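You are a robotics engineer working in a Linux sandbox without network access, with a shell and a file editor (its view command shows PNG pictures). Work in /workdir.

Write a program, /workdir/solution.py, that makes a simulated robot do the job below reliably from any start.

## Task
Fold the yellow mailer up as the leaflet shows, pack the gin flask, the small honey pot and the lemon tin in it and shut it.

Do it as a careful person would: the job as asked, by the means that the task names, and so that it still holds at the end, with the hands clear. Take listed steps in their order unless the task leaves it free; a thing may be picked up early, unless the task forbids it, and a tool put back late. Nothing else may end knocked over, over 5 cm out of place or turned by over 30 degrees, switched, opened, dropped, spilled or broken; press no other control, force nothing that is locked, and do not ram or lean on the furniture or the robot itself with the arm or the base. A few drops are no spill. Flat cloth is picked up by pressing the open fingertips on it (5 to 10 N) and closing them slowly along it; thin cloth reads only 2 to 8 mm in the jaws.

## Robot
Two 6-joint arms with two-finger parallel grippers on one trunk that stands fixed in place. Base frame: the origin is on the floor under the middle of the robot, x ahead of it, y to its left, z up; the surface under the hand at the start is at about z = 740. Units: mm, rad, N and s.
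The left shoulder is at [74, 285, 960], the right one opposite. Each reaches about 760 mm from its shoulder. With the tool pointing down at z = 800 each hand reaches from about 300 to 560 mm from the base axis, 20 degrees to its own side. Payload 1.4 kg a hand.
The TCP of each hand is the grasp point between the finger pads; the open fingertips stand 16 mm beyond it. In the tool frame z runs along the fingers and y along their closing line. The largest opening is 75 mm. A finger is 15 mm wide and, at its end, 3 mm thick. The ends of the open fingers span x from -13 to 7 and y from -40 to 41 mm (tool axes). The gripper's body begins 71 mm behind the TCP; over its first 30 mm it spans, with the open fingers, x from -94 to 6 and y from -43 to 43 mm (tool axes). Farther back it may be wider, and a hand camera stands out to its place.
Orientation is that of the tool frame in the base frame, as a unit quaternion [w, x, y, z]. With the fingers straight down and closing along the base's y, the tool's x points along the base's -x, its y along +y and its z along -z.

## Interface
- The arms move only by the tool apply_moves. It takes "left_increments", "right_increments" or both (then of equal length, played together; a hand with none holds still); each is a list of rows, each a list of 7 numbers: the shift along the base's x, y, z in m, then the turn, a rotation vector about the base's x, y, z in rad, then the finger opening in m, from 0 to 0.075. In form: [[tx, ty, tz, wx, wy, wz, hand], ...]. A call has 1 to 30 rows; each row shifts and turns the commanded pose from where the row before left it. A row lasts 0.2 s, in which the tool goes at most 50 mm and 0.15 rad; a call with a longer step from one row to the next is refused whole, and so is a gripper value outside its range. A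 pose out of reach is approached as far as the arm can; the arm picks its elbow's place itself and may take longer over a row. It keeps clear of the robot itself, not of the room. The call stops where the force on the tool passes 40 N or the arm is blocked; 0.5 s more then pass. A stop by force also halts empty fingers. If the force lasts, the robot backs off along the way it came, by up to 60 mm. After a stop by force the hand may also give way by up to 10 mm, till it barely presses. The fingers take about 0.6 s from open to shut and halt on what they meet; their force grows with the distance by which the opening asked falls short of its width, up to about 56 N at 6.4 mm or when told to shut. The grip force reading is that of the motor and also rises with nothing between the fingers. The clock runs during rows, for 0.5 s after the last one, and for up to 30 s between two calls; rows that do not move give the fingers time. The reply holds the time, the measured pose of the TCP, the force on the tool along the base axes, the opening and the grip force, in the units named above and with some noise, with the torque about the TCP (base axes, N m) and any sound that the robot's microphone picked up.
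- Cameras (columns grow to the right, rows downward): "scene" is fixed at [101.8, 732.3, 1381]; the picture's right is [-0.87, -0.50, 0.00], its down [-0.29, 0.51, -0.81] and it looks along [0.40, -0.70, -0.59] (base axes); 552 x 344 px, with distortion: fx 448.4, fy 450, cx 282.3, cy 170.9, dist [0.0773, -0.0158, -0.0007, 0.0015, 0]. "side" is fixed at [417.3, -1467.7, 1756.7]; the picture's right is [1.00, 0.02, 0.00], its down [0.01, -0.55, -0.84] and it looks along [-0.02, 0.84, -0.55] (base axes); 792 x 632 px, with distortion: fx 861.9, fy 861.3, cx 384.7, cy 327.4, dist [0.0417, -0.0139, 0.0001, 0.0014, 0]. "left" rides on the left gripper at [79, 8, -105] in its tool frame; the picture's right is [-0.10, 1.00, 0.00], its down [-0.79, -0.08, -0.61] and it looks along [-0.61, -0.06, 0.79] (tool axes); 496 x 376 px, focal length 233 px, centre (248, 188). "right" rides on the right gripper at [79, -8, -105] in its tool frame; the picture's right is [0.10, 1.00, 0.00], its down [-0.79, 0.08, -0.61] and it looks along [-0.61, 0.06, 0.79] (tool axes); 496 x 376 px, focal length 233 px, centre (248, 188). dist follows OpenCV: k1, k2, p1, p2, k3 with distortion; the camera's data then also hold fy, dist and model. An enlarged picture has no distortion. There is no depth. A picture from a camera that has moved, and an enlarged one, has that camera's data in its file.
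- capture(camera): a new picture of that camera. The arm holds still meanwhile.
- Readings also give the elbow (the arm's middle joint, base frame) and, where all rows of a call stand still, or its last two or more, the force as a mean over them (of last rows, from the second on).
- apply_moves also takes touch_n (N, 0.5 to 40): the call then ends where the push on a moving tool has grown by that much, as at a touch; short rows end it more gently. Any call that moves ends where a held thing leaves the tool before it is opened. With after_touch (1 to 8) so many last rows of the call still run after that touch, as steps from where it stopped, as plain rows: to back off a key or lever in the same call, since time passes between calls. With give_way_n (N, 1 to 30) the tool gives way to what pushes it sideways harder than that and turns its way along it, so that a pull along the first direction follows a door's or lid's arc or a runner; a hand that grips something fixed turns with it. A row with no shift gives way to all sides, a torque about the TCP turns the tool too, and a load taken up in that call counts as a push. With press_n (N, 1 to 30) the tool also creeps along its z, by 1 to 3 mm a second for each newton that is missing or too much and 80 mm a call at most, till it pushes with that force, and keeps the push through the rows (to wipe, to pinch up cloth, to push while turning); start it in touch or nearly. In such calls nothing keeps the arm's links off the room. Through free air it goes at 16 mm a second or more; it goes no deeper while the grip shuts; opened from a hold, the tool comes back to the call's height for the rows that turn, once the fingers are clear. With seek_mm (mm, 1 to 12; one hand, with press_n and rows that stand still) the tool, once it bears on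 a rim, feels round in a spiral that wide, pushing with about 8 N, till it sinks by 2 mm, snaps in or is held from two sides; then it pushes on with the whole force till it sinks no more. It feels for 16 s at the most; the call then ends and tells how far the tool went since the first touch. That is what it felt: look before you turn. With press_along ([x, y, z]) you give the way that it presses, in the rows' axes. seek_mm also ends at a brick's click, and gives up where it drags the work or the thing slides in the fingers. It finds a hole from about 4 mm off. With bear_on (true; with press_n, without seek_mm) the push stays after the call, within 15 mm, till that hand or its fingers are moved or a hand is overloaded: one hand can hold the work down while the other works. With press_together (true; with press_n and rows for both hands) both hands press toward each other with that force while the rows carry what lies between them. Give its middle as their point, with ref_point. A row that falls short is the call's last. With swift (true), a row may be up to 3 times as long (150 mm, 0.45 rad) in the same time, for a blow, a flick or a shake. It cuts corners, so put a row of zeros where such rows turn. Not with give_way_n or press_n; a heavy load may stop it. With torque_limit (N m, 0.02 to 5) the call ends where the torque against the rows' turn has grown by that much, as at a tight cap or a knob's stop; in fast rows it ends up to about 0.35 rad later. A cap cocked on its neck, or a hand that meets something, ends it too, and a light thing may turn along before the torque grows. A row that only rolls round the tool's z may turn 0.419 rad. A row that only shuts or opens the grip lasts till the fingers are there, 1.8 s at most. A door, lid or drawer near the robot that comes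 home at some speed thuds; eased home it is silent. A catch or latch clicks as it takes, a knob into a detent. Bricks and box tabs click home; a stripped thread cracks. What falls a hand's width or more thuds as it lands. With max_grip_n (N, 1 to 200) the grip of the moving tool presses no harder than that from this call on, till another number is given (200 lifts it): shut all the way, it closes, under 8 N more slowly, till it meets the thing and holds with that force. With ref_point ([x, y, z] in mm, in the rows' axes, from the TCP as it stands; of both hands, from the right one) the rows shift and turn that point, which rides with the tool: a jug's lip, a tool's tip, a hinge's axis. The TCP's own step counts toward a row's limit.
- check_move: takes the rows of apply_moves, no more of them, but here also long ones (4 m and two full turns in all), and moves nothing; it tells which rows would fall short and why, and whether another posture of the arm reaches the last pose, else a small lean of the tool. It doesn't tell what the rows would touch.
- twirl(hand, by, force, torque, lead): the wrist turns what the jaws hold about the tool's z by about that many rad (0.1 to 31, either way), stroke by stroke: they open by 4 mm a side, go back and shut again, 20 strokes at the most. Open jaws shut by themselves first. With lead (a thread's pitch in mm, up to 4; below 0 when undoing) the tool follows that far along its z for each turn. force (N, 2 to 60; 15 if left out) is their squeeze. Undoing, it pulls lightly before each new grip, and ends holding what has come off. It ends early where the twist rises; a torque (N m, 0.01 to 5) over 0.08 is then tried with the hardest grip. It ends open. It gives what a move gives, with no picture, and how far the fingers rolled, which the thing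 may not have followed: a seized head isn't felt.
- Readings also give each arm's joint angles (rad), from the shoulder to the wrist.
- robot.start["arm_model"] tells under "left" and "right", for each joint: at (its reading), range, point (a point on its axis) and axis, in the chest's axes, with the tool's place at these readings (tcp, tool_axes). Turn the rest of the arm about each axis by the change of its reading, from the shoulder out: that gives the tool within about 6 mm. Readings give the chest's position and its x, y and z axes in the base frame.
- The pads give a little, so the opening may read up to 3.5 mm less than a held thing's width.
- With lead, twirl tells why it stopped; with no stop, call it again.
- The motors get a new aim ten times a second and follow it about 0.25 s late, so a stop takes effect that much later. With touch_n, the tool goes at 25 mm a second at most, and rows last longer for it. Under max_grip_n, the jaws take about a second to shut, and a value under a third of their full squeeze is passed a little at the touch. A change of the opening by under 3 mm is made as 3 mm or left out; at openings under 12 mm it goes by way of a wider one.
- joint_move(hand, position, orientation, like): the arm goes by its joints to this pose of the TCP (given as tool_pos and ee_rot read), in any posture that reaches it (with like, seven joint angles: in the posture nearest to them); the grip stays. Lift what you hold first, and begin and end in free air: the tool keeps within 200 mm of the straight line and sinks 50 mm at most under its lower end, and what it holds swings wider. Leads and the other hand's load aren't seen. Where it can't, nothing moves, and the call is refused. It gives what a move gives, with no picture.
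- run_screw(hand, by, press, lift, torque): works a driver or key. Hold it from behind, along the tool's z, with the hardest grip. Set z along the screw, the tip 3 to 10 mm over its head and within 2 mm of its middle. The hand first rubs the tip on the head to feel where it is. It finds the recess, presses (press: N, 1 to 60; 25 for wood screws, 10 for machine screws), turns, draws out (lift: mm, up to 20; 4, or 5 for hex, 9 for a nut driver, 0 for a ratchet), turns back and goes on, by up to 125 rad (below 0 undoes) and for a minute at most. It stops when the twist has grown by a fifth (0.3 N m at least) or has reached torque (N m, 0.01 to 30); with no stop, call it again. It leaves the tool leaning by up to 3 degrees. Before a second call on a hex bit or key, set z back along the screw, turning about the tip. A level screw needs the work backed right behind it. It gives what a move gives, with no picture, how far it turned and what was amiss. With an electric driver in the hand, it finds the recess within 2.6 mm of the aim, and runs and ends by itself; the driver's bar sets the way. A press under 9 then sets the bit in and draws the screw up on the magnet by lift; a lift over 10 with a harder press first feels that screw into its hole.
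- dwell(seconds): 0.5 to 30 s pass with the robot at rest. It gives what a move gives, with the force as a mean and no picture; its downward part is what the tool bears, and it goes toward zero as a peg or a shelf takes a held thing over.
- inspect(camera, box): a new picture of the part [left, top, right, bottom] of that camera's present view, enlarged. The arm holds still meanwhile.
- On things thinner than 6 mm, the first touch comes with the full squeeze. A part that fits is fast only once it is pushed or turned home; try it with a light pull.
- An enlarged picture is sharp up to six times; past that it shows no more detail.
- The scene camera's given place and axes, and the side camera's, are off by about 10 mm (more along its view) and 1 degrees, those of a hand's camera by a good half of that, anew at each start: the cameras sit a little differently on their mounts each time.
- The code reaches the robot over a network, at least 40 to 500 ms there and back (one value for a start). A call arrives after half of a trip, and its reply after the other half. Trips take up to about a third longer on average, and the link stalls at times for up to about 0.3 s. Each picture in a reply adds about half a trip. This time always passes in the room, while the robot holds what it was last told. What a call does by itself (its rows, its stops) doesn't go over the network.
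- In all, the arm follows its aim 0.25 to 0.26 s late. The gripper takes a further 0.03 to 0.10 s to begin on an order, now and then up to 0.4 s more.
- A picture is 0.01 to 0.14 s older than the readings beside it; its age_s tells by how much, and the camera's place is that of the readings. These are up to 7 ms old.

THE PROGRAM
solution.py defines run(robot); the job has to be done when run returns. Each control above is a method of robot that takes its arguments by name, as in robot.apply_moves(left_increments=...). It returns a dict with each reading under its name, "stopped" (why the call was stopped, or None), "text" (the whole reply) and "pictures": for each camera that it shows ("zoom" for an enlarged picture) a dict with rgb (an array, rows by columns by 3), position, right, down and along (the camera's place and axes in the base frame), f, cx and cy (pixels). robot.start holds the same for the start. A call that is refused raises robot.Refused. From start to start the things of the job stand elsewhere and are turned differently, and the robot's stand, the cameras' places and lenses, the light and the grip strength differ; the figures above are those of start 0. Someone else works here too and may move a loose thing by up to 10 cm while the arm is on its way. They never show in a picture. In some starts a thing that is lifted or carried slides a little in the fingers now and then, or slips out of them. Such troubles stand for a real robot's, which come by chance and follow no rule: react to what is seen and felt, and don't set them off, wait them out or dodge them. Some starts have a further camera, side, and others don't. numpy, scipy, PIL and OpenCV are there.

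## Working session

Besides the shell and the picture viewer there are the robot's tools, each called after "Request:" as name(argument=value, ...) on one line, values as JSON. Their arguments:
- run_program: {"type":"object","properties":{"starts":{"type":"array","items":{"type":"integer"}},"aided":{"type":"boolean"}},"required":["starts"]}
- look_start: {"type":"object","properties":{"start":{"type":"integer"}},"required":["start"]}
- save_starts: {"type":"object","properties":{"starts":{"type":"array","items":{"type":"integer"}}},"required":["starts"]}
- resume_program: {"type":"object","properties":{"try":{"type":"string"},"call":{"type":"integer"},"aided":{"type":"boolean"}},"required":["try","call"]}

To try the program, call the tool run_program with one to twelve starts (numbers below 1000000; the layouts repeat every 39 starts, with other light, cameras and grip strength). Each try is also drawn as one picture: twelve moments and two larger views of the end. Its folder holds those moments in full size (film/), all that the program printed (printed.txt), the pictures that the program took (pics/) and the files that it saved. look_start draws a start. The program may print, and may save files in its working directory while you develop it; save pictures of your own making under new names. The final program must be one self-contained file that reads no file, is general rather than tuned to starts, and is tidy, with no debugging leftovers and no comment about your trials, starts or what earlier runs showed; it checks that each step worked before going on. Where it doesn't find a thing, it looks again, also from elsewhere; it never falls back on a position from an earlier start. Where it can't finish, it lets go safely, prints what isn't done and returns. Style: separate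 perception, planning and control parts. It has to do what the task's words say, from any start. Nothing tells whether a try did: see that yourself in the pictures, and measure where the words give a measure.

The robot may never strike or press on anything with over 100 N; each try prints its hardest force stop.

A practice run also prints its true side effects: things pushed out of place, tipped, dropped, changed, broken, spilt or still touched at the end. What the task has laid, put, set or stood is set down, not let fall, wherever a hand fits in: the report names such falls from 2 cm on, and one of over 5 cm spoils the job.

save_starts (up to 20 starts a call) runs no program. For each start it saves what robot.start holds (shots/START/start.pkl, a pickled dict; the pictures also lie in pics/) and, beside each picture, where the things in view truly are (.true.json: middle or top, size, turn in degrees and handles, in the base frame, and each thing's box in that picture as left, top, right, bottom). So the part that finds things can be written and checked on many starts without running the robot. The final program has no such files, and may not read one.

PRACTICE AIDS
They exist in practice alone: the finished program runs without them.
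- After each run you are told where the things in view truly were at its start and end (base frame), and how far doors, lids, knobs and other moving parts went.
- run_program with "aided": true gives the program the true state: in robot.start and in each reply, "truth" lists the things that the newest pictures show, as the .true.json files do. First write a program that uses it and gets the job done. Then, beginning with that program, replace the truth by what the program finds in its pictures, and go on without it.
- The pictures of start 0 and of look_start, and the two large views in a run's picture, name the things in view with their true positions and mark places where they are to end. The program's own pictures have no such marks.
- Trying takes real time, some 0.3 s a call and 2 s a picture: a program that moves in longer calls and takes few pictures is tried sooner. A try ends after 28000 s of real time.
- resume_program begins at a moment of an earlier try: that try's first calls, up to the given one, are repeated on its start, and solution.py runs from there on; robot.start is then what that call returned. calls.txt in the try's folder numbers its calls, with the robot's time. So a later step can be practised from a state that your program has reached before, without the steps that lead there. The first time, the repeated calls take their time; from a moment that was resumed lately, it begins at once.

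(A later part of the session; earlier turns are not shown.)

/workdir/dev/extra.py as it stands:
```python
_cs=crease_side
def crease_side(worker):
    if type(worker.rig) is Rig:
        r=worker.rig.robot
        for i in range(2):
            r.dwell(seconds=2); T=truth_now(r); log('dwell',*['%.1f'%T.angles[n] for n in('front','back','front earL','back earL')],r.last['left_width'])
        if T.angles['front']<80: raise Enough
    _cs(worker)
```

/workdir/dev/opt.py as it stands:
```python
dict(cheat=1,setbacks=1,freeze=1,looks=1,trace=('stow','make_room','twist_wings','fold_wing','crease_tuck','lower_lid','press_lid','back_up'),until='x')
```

```bash
cd /workdir && cat src/78_pack.py src/80_lid.py src/90_job.py src/70_survey.py src/72_things.py
```

```text
# ======================================================================================
# Skills: packing
# ======================================================================================

def stow(stance, turn, x, way):
    """Lower the held thing into the mailer at this x, along the given y and z of its foot, and let go of it."""
    hand, name = stance.hand, stance.hand.load.thing.name
    goals = [Goal((x, y, z), turn, 0, at=hand.load.foot) for y, z in way]
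    stance.approach(lambda: goals[0])
    stance.keep_clear(goals, ('lid', 'tuck', 'wing'), fingers=False)
    stance.keep_clear(goals, ('inner', 'top'))
    for goal in goals[1:]:
        stance.move(goal, step=8)
        if stance.lag()[2] < -7:
            stance.move(goals[0], step=10)
            raise Setback(f'the {name} does not get down to the floor of the mailer')
    width, hand.load = hand.load.thing.size[1] + 10, None
    stance.rig.world.packed[name] = vec(x * stance.end, way[-1][0])
    stance.move(Goal(width=width), hold=3)
    stance.move(stance.now.moved((0, -3, 72)), step=15)


def pack_flask(rig, side, grip):
    """Lay the flask along the middle of the floor, with room beside its cap."""
    pick(rig, side, 'flask', *grip)
    stow(Stance(rig, side), facing(90, grip[1], -4), 20 if grip[0] == 0 else -20, [(-7, 72), (-3, 30), (-2, 12), (-2, 1)])


def make_room(rig, side, pitch):
    """Put the fingers between the flask and the front wall and spread them, which slides the flask to the back."""
    stance, x = Stance(rig, side), rig.world.packed['flask'][0]
    entry = Goal((1.35 * x * side, -27, 75), facing(90, pitch, 10), 0)
    stance.approach(lambda: entry)
    stance.keep_clear([entry, entry.moved((0, 5, -63), width=30)], ('lid', 'tuck', 'wing', 'inner', 'top'))
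    stance.move(entry.moved((0, -9, -43)), entry.moved((0, -9, -63)), step=8)
    blocked = stance.lag()[2] < -7
    if not blocked:
        stance.move(*[entry.moved((0, -9 + 13.5 * share, -63), width=30 * share) for share in np.linspace(0.2, 1, 5)], hold=2)
        rig.world.packed['flask'] = vec(x, 25)
    stance.move(entry.moved((0, -3, -60), width=0), entry, step=12)
    rig.require(not blocked, 'there is no gap before the flask')


def pack_round(rig, side, name, grip):
    """Stand the pot before the flask's body, or lay the tin before its neck."""
    body = np.sign(rig.world.packed['flask'][0]) * side
    pick(rig, side, name, *grip)
    if name == 'pot':
        stow(Stance(rig, side), facing(0, grip[1]), 35 * body, [(-24, 72), (-28, 36), (-28, 14), (-24, 4), (-24, 0.5)])
    else:
        stow(Stance(rig, side), facing(0, grip[1]), -35 * body, [(-21, 72), (-20, 36), (-20, 14), (-19, 0.5)])


# ======================================================================================
# Skills: creasing the wings and the tuck flap, and shutting the lid
# ======================================================================================

def pinch_wing(stance):
    def aim():
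        return on_wing(stance.angle('wing'), stance.angle('lid'), np.clip(stance.angle('wing'), 12, 88), width=40)

    stance.approach(lambda: aim().back(50), {'wing': 5})
    stance.move(aim(), step=12)
    stance.pinch(0.8, 5.5, 'a wing')
    stance.expect({'wing': np.clip(stance.angle('wing'), 12, 88)})


def twist_wings(rig):
    """With a wing in each hand, crease one that is still flat and bend back one that is folded too far."""
    moves, rests = {}, {}
    for stance in Stance(rig, RIGHT), Stance(rig, LEFT):
        start = stance.angle('wing')
        pinch_wing(stance)
        held = stance.angle('wing')
        peak, end, rests[stance] = (88, 55, 43) if start < 30 else (72, 80, 88) if start > 100 else (held, held, start)
        moves[stance] = [on_wing(fold, stance.angle('lid')) for fold, in between([[held], [peak], [end]], (6, 3))]
    together(rig, moves, step=8)
    for stance, fold in rests.items():
        stance.release(26, 45)
        stance.expect({'wing': fold})


def fold_wing(rig, side):
    """Squeeze a creased wing against the lid, so far that it springs back to stand square."""
    worker, holder = Stance(rig, side), Stance(rig, -side)
    pinch_wing(holder)

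    def aim():
        return round_wing(worker.angle('wing') - 13, worker.angle('lid'), 12)

    worker.approach(lambda: aim().moved(38 * X), {'wing': 5}, 2, exact=False)
    worker.move(aim(), free=True)
    rig.settle(side)
    start, lid = worker.angle('wing'), worker.angle('lid')
    peak = 152 if start < 58 else 164
    worker.move(*[round_wing(fold, lid, np.interp(fold, (125, peak), (14, CARD / 2)),
                             force=-np.interp(fold, (45, 90, 135, 165), (0, 2.5, 2.5, 1)) * X)
                  for fold in np.linspace(start, peak, 9)], step=8, hold=3)
    worker.move(*[round_wing(fold, lid, 6, force=NO_FORCE) for fold in (140, 125, 108, 90)],
                round_wing(75, lid, 8).moved(40 * X), step=10)
    worker.expect({'wing': 88})
    holder.release(20, 45)


def crease_tuck(rig, side):
    """Twist the tuck flap over while the other hand tilts the lid back by a wing."""
    worker, holder = Stance(rig, side), Stance(rig, -side)
    pinch_wing(holder)

    def aim():
        return on_tuck(worker.angle('tuck'), worker.angle('lid'), max(22, worker.angle('tuck')), width=50)

    worker.approach(lambda: aim().moved((0, -8, 35)), shift=2)
    worker.move(aim(), step=12)
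    worker.pinch(0.8, 5.5, 'the tuck flap')
    keys = (45, -3), (70, -8), (96, -14), (78, -7), (60, 0)
    together(rig, {worker: [on_tuck(*key) for key in keys], holder: [on_wing(holder.angle('wing'), lid) for _, lid in keys]}, step=8)
    worker.release(50, 45)
    worker.expect({'tuck': 48, 'lid': 0})
    holder.release(14, 45)


def back_up(holder):
    """Plant the shut fingers on the counter behind the back wall, so that the mailer cannot slide away."""
    def spot(*place):
        return Goal(place, leaning(2, 48), 0, at=6 * X)

    holder.approach(lambda: spot(45, 74, 45), exact=False)
    holder.move(spot(20, 66, 12), free=True)
    holder.rig.settle(holder.side)
    holder.move(spot(20, 58, 8), spot(20, 58, -3), Goal(force=-8 * Z), step=5)
    return Goal(force=NO_FORCE), spot(20, 66, 12), spot(45, 74, 45)


def lower_lid(rig, side):
    """With one finger on the lid and one on the tuck flap, fold both down until the flap is behind the front wall."""
    worker, holder = Stance(rig, side), Stance(rig, -side)
    retreat = back_up(holder)

    def aim():
        return astride_lid(worker.angle('lid'), worker.angle('tuck'), gap=12, span=59)

    worker.approach(lambda: aim().moved((0, -20, 40)), {'tuck': 5, 'lid': 4}, 2, exact=False)
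    worker.move(aim(), free=True)
    rig.settle(side)
    lid, tuck = worker.angle('lid'), worker.angle('tuck')
    keys = [(lid, tuck + 2, 59, 0, 0), (8, 58, 59, 0, 2.5), (20, 68, 59, 0, 3.5), (30, 80, 59, 0, 3.5),
            (37, 92, 56, 1.5, 3), (42, 103, 52, 2.5, 3), (46, 113, 50, 3, 2.5), (54, 114, None, 3, 2.5)]
    worker.move(*[astride_lid(max(rise, lid), fold, span=span, force=(0, inward, -weight))
                  for rise, fold, span, inward, weight in keys if fold > tuck or span is None], step=5, hold=1)
    worker.move(astride_lid(62, 113, 33), astride_lid(69, 108, 27), astride_lid(73, 102, 8, 18, force=-4 * Z),
                astride_lid(82, 96, 8, 18, force=-5 * Z), step=5, hold=1)
    worker.move(Goal(force=NO_FORCE), worker.now.moved(45 * Z))
    worker.expect({'lid': 76, 'tuck': 100})
    holder.move(*retreat)


def press_lid(rig, side):
    stance = Stance(rig, side)
    stance.approach(lambda: on_lid(stance.angle('lid'), 45), {'lid': 5}, exact=False)
    stance.move(on_lid(stance.angle('lid') - 3, 8), free=True)
    stance.move(*[on_lid(lid, CARD / 2, force=-weight * Z) for lid, weight in ((80, 2), (86, 4), (90, 6), (92, 12))], step=5, hold=3)
    stance.move(on_lid(90, CARD / 2, force=NO_FORCE), on_lid(90, 50), step=10)
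    stance.expect({'lid': 90, 'tuck': 90})

# ======================================================================================
# The job
# ======================================================================================

@dataclass
class Work:
    """A step of the job: the ways to do it, the mailer's best pose for it, and how near to that is near enough."""
    name: str
    ways: list
    pose: tuple
    slack: float = 30.
    makeshifts: object = ()
    things: tuple = ()


def first_ear_ways():
    """Every way to crease an ear, for a blank that lies askew."""
    braces = list(itertools.product((90, 45, 0, 135, -45, 180, -90, -135), (35, 15)))
    for brace, pitch, flip, wall, side, end in itertools.product(braces, (0, 15, 30), (1, -1), (-1, 1), NAMES, ENDS):
        yield partial(crease_ear, side=side, end=end, flip=flip, wall=wall, pitch=pitch, brace=brace)


def folding_work(mailer):
    """The next step toward an open tray with both sides locked, or None."""
    angles, locked, square = mailer.angles, mailer.locked(), (410, 0, -90)
    if locked:
        return Work('lock the second side', [partial(lock_second_side, side=-locked[0])], square) if len(locked) == 1 else None
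    ears = [partial(crease_ear, side=end, end=end, flip=1, wall=wall, pitch=pitch)
            for pitch in (0, 15) for end in ENDS for wall in (-1, 1)
            if angles[f'{WALLS[wall]} ear{ENDS[end]}'] < 72 and abs(angles[WALLS[wall]]) < 12]
    flaps = [partial(crease_flap, side=end, pitch=pitch) for pitch in (0, 15) for end in ENDS
             if sum(angles[name + ENDS[end]] for name in ('outer', 'top', 'inner')) < 10]
    if len(ears) == 8:
        return Work('crease the first ear', ears, square, makeshifts=first_ear_ways())
    if ears or flaps:
        return Work('crease the ears and flaps', ears + flaps, square, 60)
    if angles['front'] < 33:
        return Work('crease the front wall', [partial(crease_front_wall, side=side, strokes=strokes)
                                              for strokes in FRONT_STROKES for side in (LEFT, RIGHT)], square)
    return Work('lock the first side', [partial(lock_first_side, side=side, strokes=strokes, slant=slant)
                                        for slant in (25, 42) for strokes in BACK_STROKES for side in NAMES], square)


def packing_work(rig):
    """The next step toward having all things in the tray, or None."""
    world = rig.world
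    if 'flask' in world.packed and world.packed['flask'][1] < 15:
        return Work('make room before the flask', [partial(make_room, side=side, pitch=pitch)
                                                   for pitch in (10, 20, 0) for side in NAMES], (395, 0, -45), 300)
    for name in world.unpacked():
        rig.require(name in world.things, f'the {name} was not found')
        side, flask = RIGHT if world.things[name].y < 0 else LEFT, name == 'flask'
        grips = handy_grips(rig, side, name, (10, 0, 20) if flask else (16,))
        if not grips:
            return Work(f'fetch the {name}', [plan_parking(rig, name, Rehearsal(rig).swept())], world.mailer.pose, things=SIZES)
        ways = [partial(pack_flask, side=side, grip=grip) if flask else partial(pack_round, side=side, name=name, grip=grip)
                for grip in grips]
        return Work(f'pack the {name}', ways, (395, 0, -90 - side * (45 if flask else 30)), 150, things=[name])
    return None


def shutting_work(mailer):
    """The next step toward a shut lid, or None."""
    angles, square = mailer.angles, (391, 0, -90)
    wings = {end: angles['wing' + mark] for end, mark in ENDS.items()}
    if angles['lid'] > 62 and angles['tuck'] > 78:
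        return Work('press the lid home', [partial(press_lid, side=side) for side in NAMES], square, 300) if angles['lid'] < 87 else None
    if angles['lid'] < 25:
        if min(wings.values()) < 30 or max(wings.values()) > 102:
            return Work('crease the wings', [partial(twist_wings)], square)
        if min(wings.values()) < 72:
            return Work('fold a wing in', [partial(fold_wing, side=end) for end in ENDS if wings[end] < 72], square)
        if angles['tuck'] < 33:
            return Work('crease the tuck flap', [partial(crease_tuck, side=side) for side in NAMES], square)
    return Work('lower the lid', [partial(lower_lid, side=side) for side in NAMES], square)


def next_work(rig):
    return folding_work(rig.world.mailer) or packing_work(rig) or shutting_work(rig.world.mailer)


def handles(mailer):
    """The ways to take hold of the mailer and slide it, the plainest first."""
    sides = [(side, end) for end in ENDS for side in (end, -end)]
    sides.sort(key=lambda pair: -pair[0] * pair[1] * sin(-mailer.yaw))
    if mailer.locked():
        return [partial(slide_by_side, side=side, end=end, pitch=pitch)
                for pitch in (35, 20) for side, end in sides if end in mailer.locked()]
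    ears = [(side, end, wall) for wall in sorted(WALLS, key=lambda wall: mailer.angles[WALLS[wall]] > 12)
            for side, end in sides if mailer.angles[f'{WALLS[wall]} ear{ENDS[end]}'] > 72]
    return [partial(slide_by_ear, side=side, end=end, flip=flip, wall=wall * flip, pitch=pitch)
            for flip in (1, -1) for pitch in (10, 30, -10) for side, end, wall in ears]


def first_feasible(rig, ways, pose=None, things=()):
    return next((way for way in ways if way and Rehearsal(rig, pose, things).passes(way)), None)


def plan_slide(rig, target):
    """A slide that takes the mailer to the target, or at least a good part of the way."""
    paths = list(itertools.islice(slides(rig.world, target), 4))
    cuts = [poses[:int(np.ceil(share * len(poses)))] for share in (1, 0.7, 0.45, 0.25) for poses in paths]
    return first_feasible(rig, (partial(handle, poses=poses) for poses in cuts for handle in handles(rig.world.mailer)
                                if pose_gap(rig.world.mailer.pose, poses[-1]) > 8))


def plan_work(rig, work):
    """The work itself if it can be done where the mailer lies, or else a slide to where it can."""
    world, wanted, dead_ends = rig.world, vec(*work.pose), 0
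    here = first_feasible(rig, work.ways, things=work.things)
    for target in poses_near(world, wanted) if handles(world.mailer) else ():
        if dead_ends > 2 or here and pose_gap(world.mailer.pose, wanted) < pose_gap(target, wanted) + work.slack:
            break
        if first_feasible(rig, work.ways, target, work.things):
            slide = plan_slide(rig, target)
            if slide:
                return slide
            dead_ends += 1
    skill = here or first_feasible(rig, work.makeshifts)
    rig.require(skill, f'no way was found to {work.name}', Infeasible)
    return skill


def handy_grips(rig, side, name, pitches):
    """The grips with which a hand can take a thing where it is."""
    return [grip for grip in grips_of(name, side, pitches)
            if Rehearsal(rig, things=SIZES).passes(partial(pick, side=side, name=name, yaw=grip[0], pitch=grip[1]))]


def plan_parking(rig, name, swept):
    """A way to set a thing down clear of the swept spheres, where it is easy to take again."""
    world, thing = rig.world, rig.world.things[name]
    for side in sorted(NAMES, key=lambda side: side * thing.y):
        grips = handy_grips(rig, side, name, (10, 0, 25, 40, 50))
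        for spot in itertools.islice(parking_places(world, thing, swept, vec(410, 0)), 40 * bool(grips)):
            for grip, heading in itertools.product(grips[:3], side * vec(15, 50, -20)):
                flask = name == 'flask'
                target = Thing(name, *spot[:2], heading - grip[0] * flask)
                way = partial(park, side=side, name=name, grip=grip, target=target, yaw=grip[0] if flask else heading)
                handy = grasp_of(target, way.keywords['yaw'], 5).after(rig.hands[side].goal)
                if ARMS[side].solve(handy.place, handy.turn)[1] > 0.15 and Rehearsal(rig, things=SIZES).passes(way):
                    return way
    return None


def plan(rig, work):
    """The next skill to run: first of all, whatever stands in the way of the work is set aside."""
    skill = plan_work(rig, work)
    subjects = work.things if skill in work.ways else ()
    rehearsal = Rehearsal(rig, things=subjects)
    rehearsal.passes(skill)
    swept = rehearsal.swept()
    blocking = [name for name, thing in rig.world.things.items() if name not in subjects and room_for(thing, swept) < 8]
    return next(filter(None, (plan_parking(rig, name, swept) for name in blocking)), skill)


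def let_go(rig):
    """Open both hands where they are, without pushing, and draw them back."""
    for side, hand in rig.hands.items():
        with contextlib.suppress(Setback):
            hand.load = None
            hand.reset(hand.width)
            rig.move({side: Goal(width=min(OPEN, hand.width + 14))}, hold=3, max_grip_n=200)
            if hand.goal.place[2] < TABLE + 240:
                rig.move({side: hand.goal.back(50)}, step=12)


def run(robot):
    rig, setbacks = Rig(robot), 0
    survey(rig)
    for _ in range(70):
        work = next_work(rig)
        if work is None or setbacks > 8:
            break
        try:
            plan(rig, work)(rig)
        except Setback as setback:
            print(f'Setback while trying to {work.name}: {setback}.')
            setbacks += 1
            let_go(rig)
        take_stock(rig)

# ======================================================================================
# Skills: looking round
# ======================================================================================

def rest(rig, side):
    rig.travel(side, resting(side))


def sweep_counter(rig, yaw=0):
    """Views that together cover the whole counter."""
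    views = []
    for side in (LEFT, RIGHT):
        for place, pitch in (((290, 250, 930), -14), ((340, 270, 1000), 26)):
            with contextlib.suppress(Infeasible):
                rig.travel(side, Goal(vec(*place) * [1, -side, 1], tool(side * yaw, pitch), OPEN))
                views.append(rig.view(side))
    return views


def circle_blank(rig, side):
    """Views of the flat blank from postures as unlike each other as can be."""
    arm, views = ARMS[side], []
    places, turns = viewpoints(arm, rig.world.mailer.centre, attitudes(side, 0, 15), (230, 300))
    q, room = arm.solve(places, turns)
    clear = (places + turns @ arm.camera[0])[:, 0] > TRUNK.half[0] - 40
    q = q[(room > 0.12) & clear & (rig.router(side, OPEN).gaps(q) > 30)]
    stops = [rig.hands[side].q]
    for _ in range(7 * bool(len(q))):
        stops.append(q[norm(q[:, None] - stops).min(1).argmax()])
    del stops[0]
    while stops:
        stop = stops.pop(int(norm(stops - rig.hands[side].q).argmin()))
        with contextlib.suppress(Infeasible):
            rig.travel(side, Goal(*arm.pose(stop), (OPEN, 40)[len(views) % 2]))
            views.append(rig.view(side))
    rest(rig, side)
    return views


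def survey(rig):
    """Find the blank, calibrate both arms on it, and find all else on the counter."""
    world = rig.world
    world.fixtures = [leaflet_block(410, -60, 0, 900), Block('unseen', vec(500, 0, TABLE), vec(400, 900, 50))]
    first = [rig.view(side, rig.robot.start['pictures'][name]) for side, name in NAMES.items()]
    for yaw in (0, 20, -20):
        wide, first = first + sweep_counter(rig, yaw), []
        world.mailer, _ = search_mailer(Mailer(400, 0, 0), wide, (220, 260, 180))
        mailer = calibrate(world.mailer, wide + circle_blank(rig, LEFT) + circle_blank(rig, RIGHT))
        if mailer:
            break
    rig.require(mailer, 'the flat mailer was not found')
    for hand in rig.hands.values():
        hand.rebase(OPEN)
    world.mailer, world.counter = mailer, find_counter(wide)
    leaflet = find_leaflet(mailer, wide) or find_leaflet(mailer, sweep_counter(rig, -20))
    world.fixtures = [Block('wall', vec(world.counter[1] + 100, 0, TABLE), vec(100, 1000, 600))] + [leaflet] * bool(leaflet)
    world.things = find_things(SIZES, wide, world)
    seek_things(rig)


def seek_things(rig):
    """Look all over the counter for the things whose place is not known."""
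    world = rig.world
    for yaw in (0, 25, -25):
        missing = [name for name in world.unpacked() if name not in world.things]
        if missing:
            world.things.update(find_things(missing, sweep_counter(rig, yaw), world))


def step_back(rig, side):
    """Bring a hand to its own side of the mailer, where it sees all of it."""
    arm, centre = ARMS[side], rig.world.mailer.centre
    places, turns = viewpoints(arm, centre + 20 * Z, attitudes(side, 62, 25), (400, 440))
    q, room = arm.solve(places, turns)
    aside = (side * (centre[1] - places[:, 1]) > 130) & ((places + turns @ arm.camera[0])[:, 0] > TRUNK.half[0] - 30)
    for k in np.flatnonzero((room > 0.1) & aside & (rig.router(side, OPEN).gaps(q) > 30))[:4]:
        with contextlib.suppress(Infeasible):
            return rig.travel(side, Goal(places[k], turns[k], OPEN))
    rest(rig, side)


def take_stock(rig):
    """Step back with both hands and see how the mailer and the things stand."""
    world = rig.world
    try:
        step_back(rig, RIGHT)
        step_back(rig, LEFT)
    except Infeasible:
        step_back(rig, LEFT)
        step_back(rig, RIGHT)
    views = [rig.view(side) for side in NAMES]
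    for view in views:
        view.discount(world.solids(mailer=False))
    fit = reconstruct(world.mailer, views)
    world.mailer = fit.mailer
    colours = [Colours(view, world) for view in views]
    for name, thing in list(world.things.items()):
        if any(c.misses(thing) for c in colours) and max(c.match(thing)[0] for c in colours) < 0.4:
            del world.things[name]
    seek_things(rig)


# ======================================================================================
# Skills: handling the things
# ======================================================================================

GRIP_FORCE = {'flask': 35, 'pot': 22, 'tin': 22}


def pick(rig, side, name, yaw, pitch):
    """Take a thing from the counter and lift it a little."""
    world, hand = rig.world, rig.hands[side]
    for _ in range(3):
        rig.travel(side, grasp_of(world.things[name], yaw, pitch).back(65))
        if rig.spot(side, name) < 12:
            break
    thing = world.things[name]
    grasp = grasp_of(thing, yaw, pitch)
    rig.move({side: grasp.back(32)}, free=True)
    rig.settle(side)
    rig.keep_clear(side, [grasp.back(distance) for distance in (24, 12, 0)], world.solids(but=name))
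    rig.move({side: grasp}, step=12)
    rig.move({side: Goal(width=0)}, hold=5, max_grip_n=GRIP_FORCE[name])
    rig.require(abs(hand.width + 1 - thing.size[1]) < 4.5, f'the fingers missed the {name}')
    hand.load = Load(world.things.pop(name), *rig.pose(side))
    rig.move({side: hand.goal.moved(20 * Z)}, step=10)


def set_down(rig, side, foot, turn):
    """Carry the held thing low over the counter and set it down with its foot at this place."""
    hand = rig.hands[side]
    load, goal = hand.load, Goal(foot, turn, 0, at=hand.load.foot)
    rig.travel(side, goal.moved(20 * Z))
    rig.settle(side, 3)
    rig.move({side: goal.moved(-Z)}, step=5, hold=1)
    hand.load = None
    rig.move({side: Goal(width=min(OPEN, load.thing.size[1] + 20))}, hold=3)
    rig.move({side: hand.goal.back(55)})


def park(rig, side, name, grip, target, yaw):
    """Move a thing to another place on the counter."""
    pick(rig, side, name, *grip)
    set_down(rig, side, target.foot, grasp_of(target, yaw, grip[1]).turn)
    rig.world.things[name] = target


def put_back(rig, side):
    """Return the held thing to where it was taken from."""
    load = rig.hands[side].load
    set_down(rig, side, load.thing.foot, load.turn)
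    rig.world.things[load.thing.name] = load.thing
```

```bash
cd /workdir && cat dev/hooks.py && cat dev/wrap.py && cat src/30_mailer.py
```

```text
exec(open('/workdir/dev/truth.py').read())
LOG=[None]; DATA={'views':[],'moves':[],'fits':[]}; DEV={'tf':None}
OPT=eval(open('/workdir/dev/opt.py').read())
def log(*a):
    if LOG[0] is None: LOG[0]=open('log.txt','w')
    print_(*a,file=LOG[0],flush=True)
import builtins; print_=builtins.print
def print(*a): log('PRINT',*a)
class Spy:
    def __init__(s,r): s.r=r; s.start=r.start; s.Refused=r.Refused; s.last=r.start; s.n=0; s.truth={}; s.fresh={}; s.note(r.start)
    def note(s,r): s.fresh={t['name']:t for t in r.get('truth',[])}; s.truth.update(s.fresh)
    def __getattr__(s,k):
        def f(**kw):
            s.n+=1; r=getattr(s.r,k)(**kw); s.last=r; s.note(r)
            if r.get('stopped') or 'short by' in r['text']: log(s.n,'STOP',r['stopped'],[l for l in r['text'].split('\n') if 'short by' in l][:1],caller())
            for l in r['text'].split('\n'):
                if l.startswith('heard'): log(s.n,l)
            return r
        return f
def caller():
    return '<'.join(f'{f.name}:{f.lineno}' for f in traceback.extract_stack()[::-1] if f.name in globals() and f.name not in('caller','run','view','look','log','together','play','_run') and f.name[0]!='<')[:70]
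def ab(n): return {'front ear':'fe','back ear':'be','outer':'o','top':'t','inner':'i','wing':'w'}.get(n[:-1],n[:-1])+n[-1]
def truth_now(spy):
    T=spy.truth
    if 'yellow mailer' not in T or DEV['tf'] is None: return None
    M=true_mailer(T); F=spy.fresh; num=0j
    for n,t in F.items():
        if n in SHORT and PANELS[SHORT[n]][0]=='base': num+=complex(t['pivot'][0]-M.x,t['pivot'][1]-M.y)*complex(*PANELS[SHORT[n]][1][:2]).conjugate()
    if abs(num): M.yaw+=0.5*wrap(np.degrees(np.angle(num))-M.yaw)
    p=DEV['tf'](M.centre); return M.at(p[0],p[1],M.yaw+DEV['dy'])
def compare(rig,tol=5):
    T=truth_now(rig.robot); M=rig.world.mailer
    if T is None: return ''
    fresh={SHORT[n] for n in rig.robot.fresh if n in SHORT}
    return 'err%s '%np.r_[T.local(M.centre)[:2],wrap(M.yaw-T.yaw)]+' '.join(f'{ab(n)}={M.angles[n]:.0f}/{T.angles[n]:.0f}' for n in CREASES if n in fresh and abs(M.angles[n]-T.angles[n])>tol)
def state(rig,names=None):
    T=truth_now(rig.robot)
    if T is None: T=rig.world.mailer
    return ' '.join(f'{ab(n)}={a:.0f}' for n,a in T.angles.items() if (abs(a)>2.5 if names is None else ab(n) in names))
def cheat(rig):
    T=truth_now(rig.robot)
    if T is not None and OPT.get('cheat'):
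        rig.world.mailer.angles.update({SHORT[n]:t['now'] for n,t in rig.robot.fresh.items() if n in SHORT})
        if OPT['cheat']>1: rig.world.mailer=rig.world.mailer.at(*T.pose)
_view=Rig.view
def view(s,side,picture=None):
    picture=picture or s.robot.capture(camera=NAMES[side])['pictures'][NAMES[side]]
    v=_view(s,side,picture); T=truth_now(s.robot); M=s.world.mailer
    pic={k:(cv2.imencode('.png',a)[1] if k=='rgb' else a) for k,a in picture.items()}
    DATA['views'].append(dict(side=side,pic=pic,width=v.width,slack=s.hands[side].slack.copy(),other=v.obstacles,T=T and (*T.pose,T.angles),M=M and (*M.pose,dict(M.angles)),
        things={n:(t.x,t.y,t.yaw,t.floor) for n,t in s.world.things.items()},tt={n:(*DEV['tf'](s.robot.truth[t]['centre']),s.robot.truth[t]['yaw']+90+DEV['dy'],s.robot.truth[t].get('tilt')) for n,t in TN.items() if T and t in s.robot.truth},
        cal=s.hands[side].calibration.value.copy(),n=s.robot.n,who=caller())); return v
Rig.view=view
_Fit=Fit.__init__
def fit_init(s,*a,**k): _Fit(s,*a,**k); DEV['fit']=s
Fit.__init__=fit_init
_look=Rig.look
def look(s,side,unsure,shift=3.,free=False):
    before=s.world.mailer; tip=s.hands[side].tip()
    try: _look(s,side,unsure,shift,free)
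    finally:
        f=DEV['fit']; log(f"  {s.robot.n} v{len(DATA['views'])-1} look {caller().split('<')[0].split(':')[0][:10]} {NAMES[side][0]} q{f.quality:.2f}/{f.expected} d{np.r_[before.local(f.mailer.centre)[:2],wrap(f.mailer.yaw-before.yaw)]} tip{(s.hands[side].tip()-tip)@before.turn}",compare(s)) if OPT.get('looks',1) or f.quality<.6 else 0; cheat(s)
Rig.look=look
_play=Rig.play
def play(s,plans,goals,hold,free,options):
    _play(s,plans,goals,hold,free,options); st=[f for f in traceback.extract_stack()[::-1] if f.name in globals() and f.name not in('play','together')]
    if any(f.name==OPT.get('stop') for f in st): raise Enough
    if st[0].name in OPT.get('trace',()) and not free:
        M=s.world.mailer; T=truth_now(s.robot) or M; old=DEV.setdefault('ang',{}); ch={n:a for n,a in T.angles.items() if abs(a-old.get(n,0))>=1.5}; old.update(ch)
        box=np.r_[M.local(T.centre)[:2],wrap(T.yaw-M.yaw)]; mv=norm(box-old.get('box',0))>2
        if mv: old['box']=box
        I=lambda v:','.join('%.0f'%a for a in v)
        log('  .',s.robot.n,st[0].name[:8],*[f"{NAMES[k][0]} {I(M.local(s.hands[k].tip()))} lag {I((s.hands[k].goal.place-s.hands[k].tip())@M.turn)} w{s.hands[k].width:.1f}" for k in plans],'box '+I(box) if mv else '',*[f'{ab(n)}={a:.0f}' for n,a in ch.items()])
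        if OPT.get('shot')==s.robot.n: pass
Rig.play=play
_calibrate=calibrate
def calibrate(m,views):
    m=_calibrate(m,views); spy=DEV['spy']
    if m and 'yellow mailer' in spy.truth:
        T=true_mailer(spy.truth,True); DEV['frame']=(m.centre,T.centre,m.yaw-T.yaw); frame()
    return m
def frame():
    a,b,dy=DEV['frame']; DEV['dy']=dy; DEV['tf']=lambda p:a+about(Z,dy)@(vec(*p)-b)
def describe(k): return k.func.__name__+' '+' '.join(f'{a[0]}={np.round(b[-1]) if a=="poses" else np.round([b.x,b.y]) if a=="target" else np.round(b) if isinstance(b,(tuple,float)) else b}' for a,b in k.keywords.items())
def save(rig):
    w=rig.world; d=dict(mailer=(*w.mailer.pose,w.mailer.angles),things=[vars(t) for t in w.things.values()],fixtures=[vars(b) for b in w.fixtures],counter=w.counter,done=w.packed,frame=DEV.get('frame'),truth=rig.robot.truth,
        hands={s:({k:v for k,v in vars(h).items() if k not in('arm','calibration','goal')},vars(h.goal),(h.calibration.value,h.calibration.information)) for s,h in rig.hands.items()},base=DEV.get('base',0))
    pickle.dump(d,open(f's{rig.robot.n}.pkl','wb')); DATA['world']=d
def restore(rig,f):
    d=pickle.load(open(f,'rb')); rig.world=World(Mailer(*d['mailer']),{t['name']:Thing(**t) for t in d['things']},[Block(**b) for b in d['fixtures']],d['counter'],d['done'])
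    for s,(a,g,c) in d['hands'].items(): h=rig.hands[s]; vars(h).update(a); h.goal=Goal(**g); h.calibration.value,h.calibration.information=c
    rig.robot.truth={**d['truth'],**rig.robot.truth}
    if d['frame']: DEV['frame']=d['frame']; frame()
class Enough(BaseException): pass
_plan=plan
def plan(rig,work):
    save(rig); t=time.process_time()
    if work.name==OPT.get('until') or DEV.get('setbacks',0)>=OPT.get('setbacks',99): raise Enough
    k=_plan(rig,work); log(f'{rig.robot.n} DO',describe(k),'%.1fs'%(time.process_time()-t)); return k
_survey=survey
def survey(rig):
    if OPT.get('resume'): restore(rig,'/workdir/runs/'+OPT['resume']); rig.robot.n=int(OPT['resume'].split('/s')[1][:-4])
    else:
        _survey(rig); w=rig.world; log(rig.robot.n,'SURVEY',w.mailer.pose,vec(*w.counter),[(b.centre-b.turn@b.half)[:2] for b in w.fixtures[1:]],things(rig))
def things(rig):
    T=rig.robot.truth
    return ' '.join(f"{n}:{t.foot[:2].round()}"+(f"e{norm((t.foot-DEV['tf'](T[TN[n]]['centre']))[:2]):.0f}" if DEV['tf'] and TN[n] in T else '') for n,t in rig.world.things.items())
def inbox(rig):
    T=truth_now(rig.robot); U=rig.robot.truth
    return ' '.join(f"{n}{T.local(DEV['tf'](U[TN[n]]['centre'])).round()}"+(f"y{wrap(U[TN[n]]['yaw']+90+DEV['dy']-T.yaw):.0f}" if n=='flask' else '')+('' if TN[n] in rig.robot.fresh else '?') for n in rig.world.packed) if T else ''
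_take_stock=take_stock
def take_stock(rig):
    _take_stock(rig); f=DEV['fit']; log(f" {rig.robot.n} v{len(DATA['views'])-1} STOCK q{f.quality:.2f}",rig.world.mailer.pose.round(),compare(rig),'|',state(rig,None if len(rig.world.mailer.locked())<2 else ('lid','tuck','wR','wL')),inbox(rig)); cheat(rig)
_let_go=let_go
def let_go(rig):
    DEV['setbacks']=DEV.get('setbacks',0)+1; log('   at',[f'{f.name}:{f.lineno}' for f in traceback.extract_tb(sys.exc_info()[2])][1:5],state(rig))
    if DEV['setbacks']>=OPT.get('setbacks',99) and OPT.get('freeze'): raise Enough
    _let_go(rig)
if OPT.get("extra"): exec(open("/workdir/dev/extra.py").read())
_run=run
def run(robot):
    t=time.process_time(); spy=DEV['spy']=Spy(robot)
    try: _run(spy)
    except Enough: pass
    except Exception: log(traceback.format_exc()[-1500:])
    log('END calls',spy.n,'cpu %.0f'%(time.process_time()-t),'clock',spy.last.get('clock')); pickle.dump(DATA,open('data.pkl','wb'))


# ---- development wrapper (not part of the final program) ----
import pickle, time, traceback, os, sys
np.set_printoptions(precision=1, suppress=True, linewidth=220)
exec(open('/workdir/dev/hooks.py').read())

# ======================================================================================
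# Models: the mailer and the things that go in it
# ======================================================================================

CARD = 3.0
ENDS = {RIGHT: 'R', LEFT: 'L'}
LOCKED = {'outer': 90, 'top': 81, 'inner': 99, 'front ear': 90, 'back ear': 90}


def mailer_panels():
    """Each panel of the flat blank: parent, point and axis of its crease, and outline.

    The mailer's frame lies in the middle of its base, x toward the right wall, y toward the lid.
    """
    def whole(half):
        return half + [(-x, y) for x, y in half[::-1]]

    ear = [(90, 57.4), (136, 57.4), (139, 60.8), (139, 93), (114.5, 108), (90, 109.3)]
    wing = [(82, 114), (92, 117), (102.5, 125.3), (129.6, 158.3), (129.6, 192.7), (82, 209.6)]
    tuck = [(76.6, 216.7), (76.6, 249), (75, 256.5), (70.7, 263), (64.2, 267.3), (56.6, 268.8)]
    panels = {
        'base': (None, (0, 0), (1, 0), whole([(93.3, -54), (93.3, 54)])),
        'front': ('base', (0, -54), (-1, 0), whole([(90, -54), (90, -111.2), (10.5, -111.2), (7.4, -103.8), (1, -100.7)])),
        'back': ('base', (0, 54), (1, 0), whole([(90, 54), (90, 112)])),
        'lid': ('back', (0, 112), (1, 0), whole([(82, 112), (82, 216.7)])),
        'tuck': ('lid', (0, 216.7), (1, 0), whole(tuck))}
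    for side, end in ENDS.items():
        for name, parent, crease, outline in (
                ('front ear', 'front', 90, [(x, -y) for x, y in ear]),
                ('back ear', 'back', 90, ear),
                ('outer', 'base', 93.3, [(93.3, -55.2), (151.3, -55.2), (151.3, 55.2), (93.3, 55.2)]),
                ('top', 'outer' + end, 151.3, [(151.3, -51.2), (158.2, -51), (158.2, 51), (151.3, 51.2)]),
                ('inner', 'top' + end, 158.2, [(158.2, -51), (213, -48.3), (213, 48.3), (158.2, 51)]),
                ('wing', 'lid', 82, wing)):
            panels[name + end] = (parent, (side * crease, 0), (0, -side), [(side * x, y) for x, y in outline])
    return {name: (parent, vec(*point, 0), vec(*axis, 0), np.array([(x, y, 0.) for x, y in outline]))
            for name, (parent, point, axis, outline) in panels.items()}


PANELS = mailer_panels()
CREASES = list(PANELS)[1:]
EARS = [name for name in CREASES if 'ear' in name]


def panel_grid(outline):
    """Points spread evenly over a panel."""
    cells = itertools.product(*(np.arange(a + 6, b, 22) for a, b in zip(outline.min(0)[:2], outline.max(0)[:2])))
    return np.array([(*cell, 0) for cell in cells if cv2.pointPolygonTest(outline[:, :2].astype('f4'), cell, False) > 0])


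GRIDS = {name: panel_grid(panel[3]) for name, panel in PANELS.items()}


def lineage(name):
    """The panel and all that it hangs on, down to the base."""
    return [] if name == 'base' else [name] + lineage(PANELS[name][0])


def folded(name, angles):
    """Axes and origin, in the mailer's frame, of a panel's flat coordinates at these crease angles."""
    parent, point, axis, _ = PANELS[name]
    if parent is None:
        return np.eye(3), np.zeros(3)
    turn, origin = folded(parent, angles)
    fold = about(axis, angles.get(name, 0))
    return turn @ fold, origin + turn @ (point - fold @ point)


@dataclass
class Mailer:
    """Where the mailer lies and how far each crease is folded."""
    x: float
    y: float
    yaw: float
    angles: dict = field(default_factory=lambda: dict.fromkeys(CREASES, 0.))

    @property
    def centre(self):
        return vec(self.x, self.y, TABLE + CARD / 2)

    @property
    def turn(self):
        return about(Z, self.yaw)

    @property
    def pose(self):
        return vec(self.x, self.y, self.yaw)

    def at(self, x, y, yaw):
        return Mailer(x, y, yaw, dict(self.angles))

    def bent(self, angles):
        return Mailer(self.x, self.y, self.yaw, {**self.angles, **angles})

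    def locked(self):
        """The ends whose side wall is rolled right over."""
        return [end for end, mark in ENDS.items()
                if self.angles['outer' + mark] > 75 and self.angles['top' + mark] + self.angles['inner' + mark] > 160]

    def held(self):
        """The creases that the locked sides hold, and at which angles."""
        held = {name + ENDS[end]: angle for end in self.locked() for name, angle in LOCKED.items()}
        return {**held, 'front': 89.5, 'back': 89.5} if len(self.locked()) == 2 else held

    def local(self, points):
        return (points - self.centre) @ self.turn

    def frames(self):
        """Axes and origin of every panel's flat coordinates in the base frame."""
        frames = {'base': (self.turn, self.centre)}
        for name in CREASES:
            parent, point, axis, _ = PANELS[name]
            turn, origin = frames[parent]
            fold = about(axis, self.angles[name])
            frames[name] = turn @ fold, origin + turn @ (point - fold @ point)
        return frames

    def outlines(self):
        return [PANELS[name][3] @ turn.T + origin for name, (turn, origin) in self.frames().items()]

    def grid(self):
        return np.vstack([GRIDS[name] @ turn.T + origin for name, (turn, origin) in self.frames().items()])

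    def rim(self):
        """Points round all panels, for keeping the card clear of other things."""
        return np.vstack([np.vstack([o, (o + np.roll(o, 1, 0)) / 2]) for o in self.outlines()] + [self.grid()])

    def blocks(self):
        blocks = []
        for name, (turn, origin) in self.frames().items():
            low, high = PANELS[name][3].min(0), PANELS[name][3].max(0)
            blocks.append(Block(name, origin + turn @ (low + high) / 2, (high - low + CARD * Z) / 2, turn))
        return blocks


SIZES = {'flask': vec(108, 54, 23), 'pot': vec(41, 41, 33), 'tin': vec(52, 52, 19)}


@dataclass
class Thing:
    """One of the things to pack, by the middle of its foot; the flask's cap points along its yaw."""
    name: str
    x: float
    y: float
    yaw: float = 0.
    floor: float = TABLE

    @property
    def foot(self):
        return vec(self.x, self.y, self.floor)

    @property
    def size(self):
        return SIZES[self.name]

    def block(self):
        return Block(self.name, self.foot + self.size[2] / 2 * Z, self.size / 2, about(Z, self.yaw))


def leaflet_block(x, y, yaw, width=420):
    """The leaning leaflet and its prop, by the corner on the counter at the robot's right."""
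    turn = about(Z, yaw) @ about(Y, 36)
    half = vec(70, width / 2, 165)
    return Block('leaflet', vec(x, y, TABLE) + turn @ half, half, turn)
```

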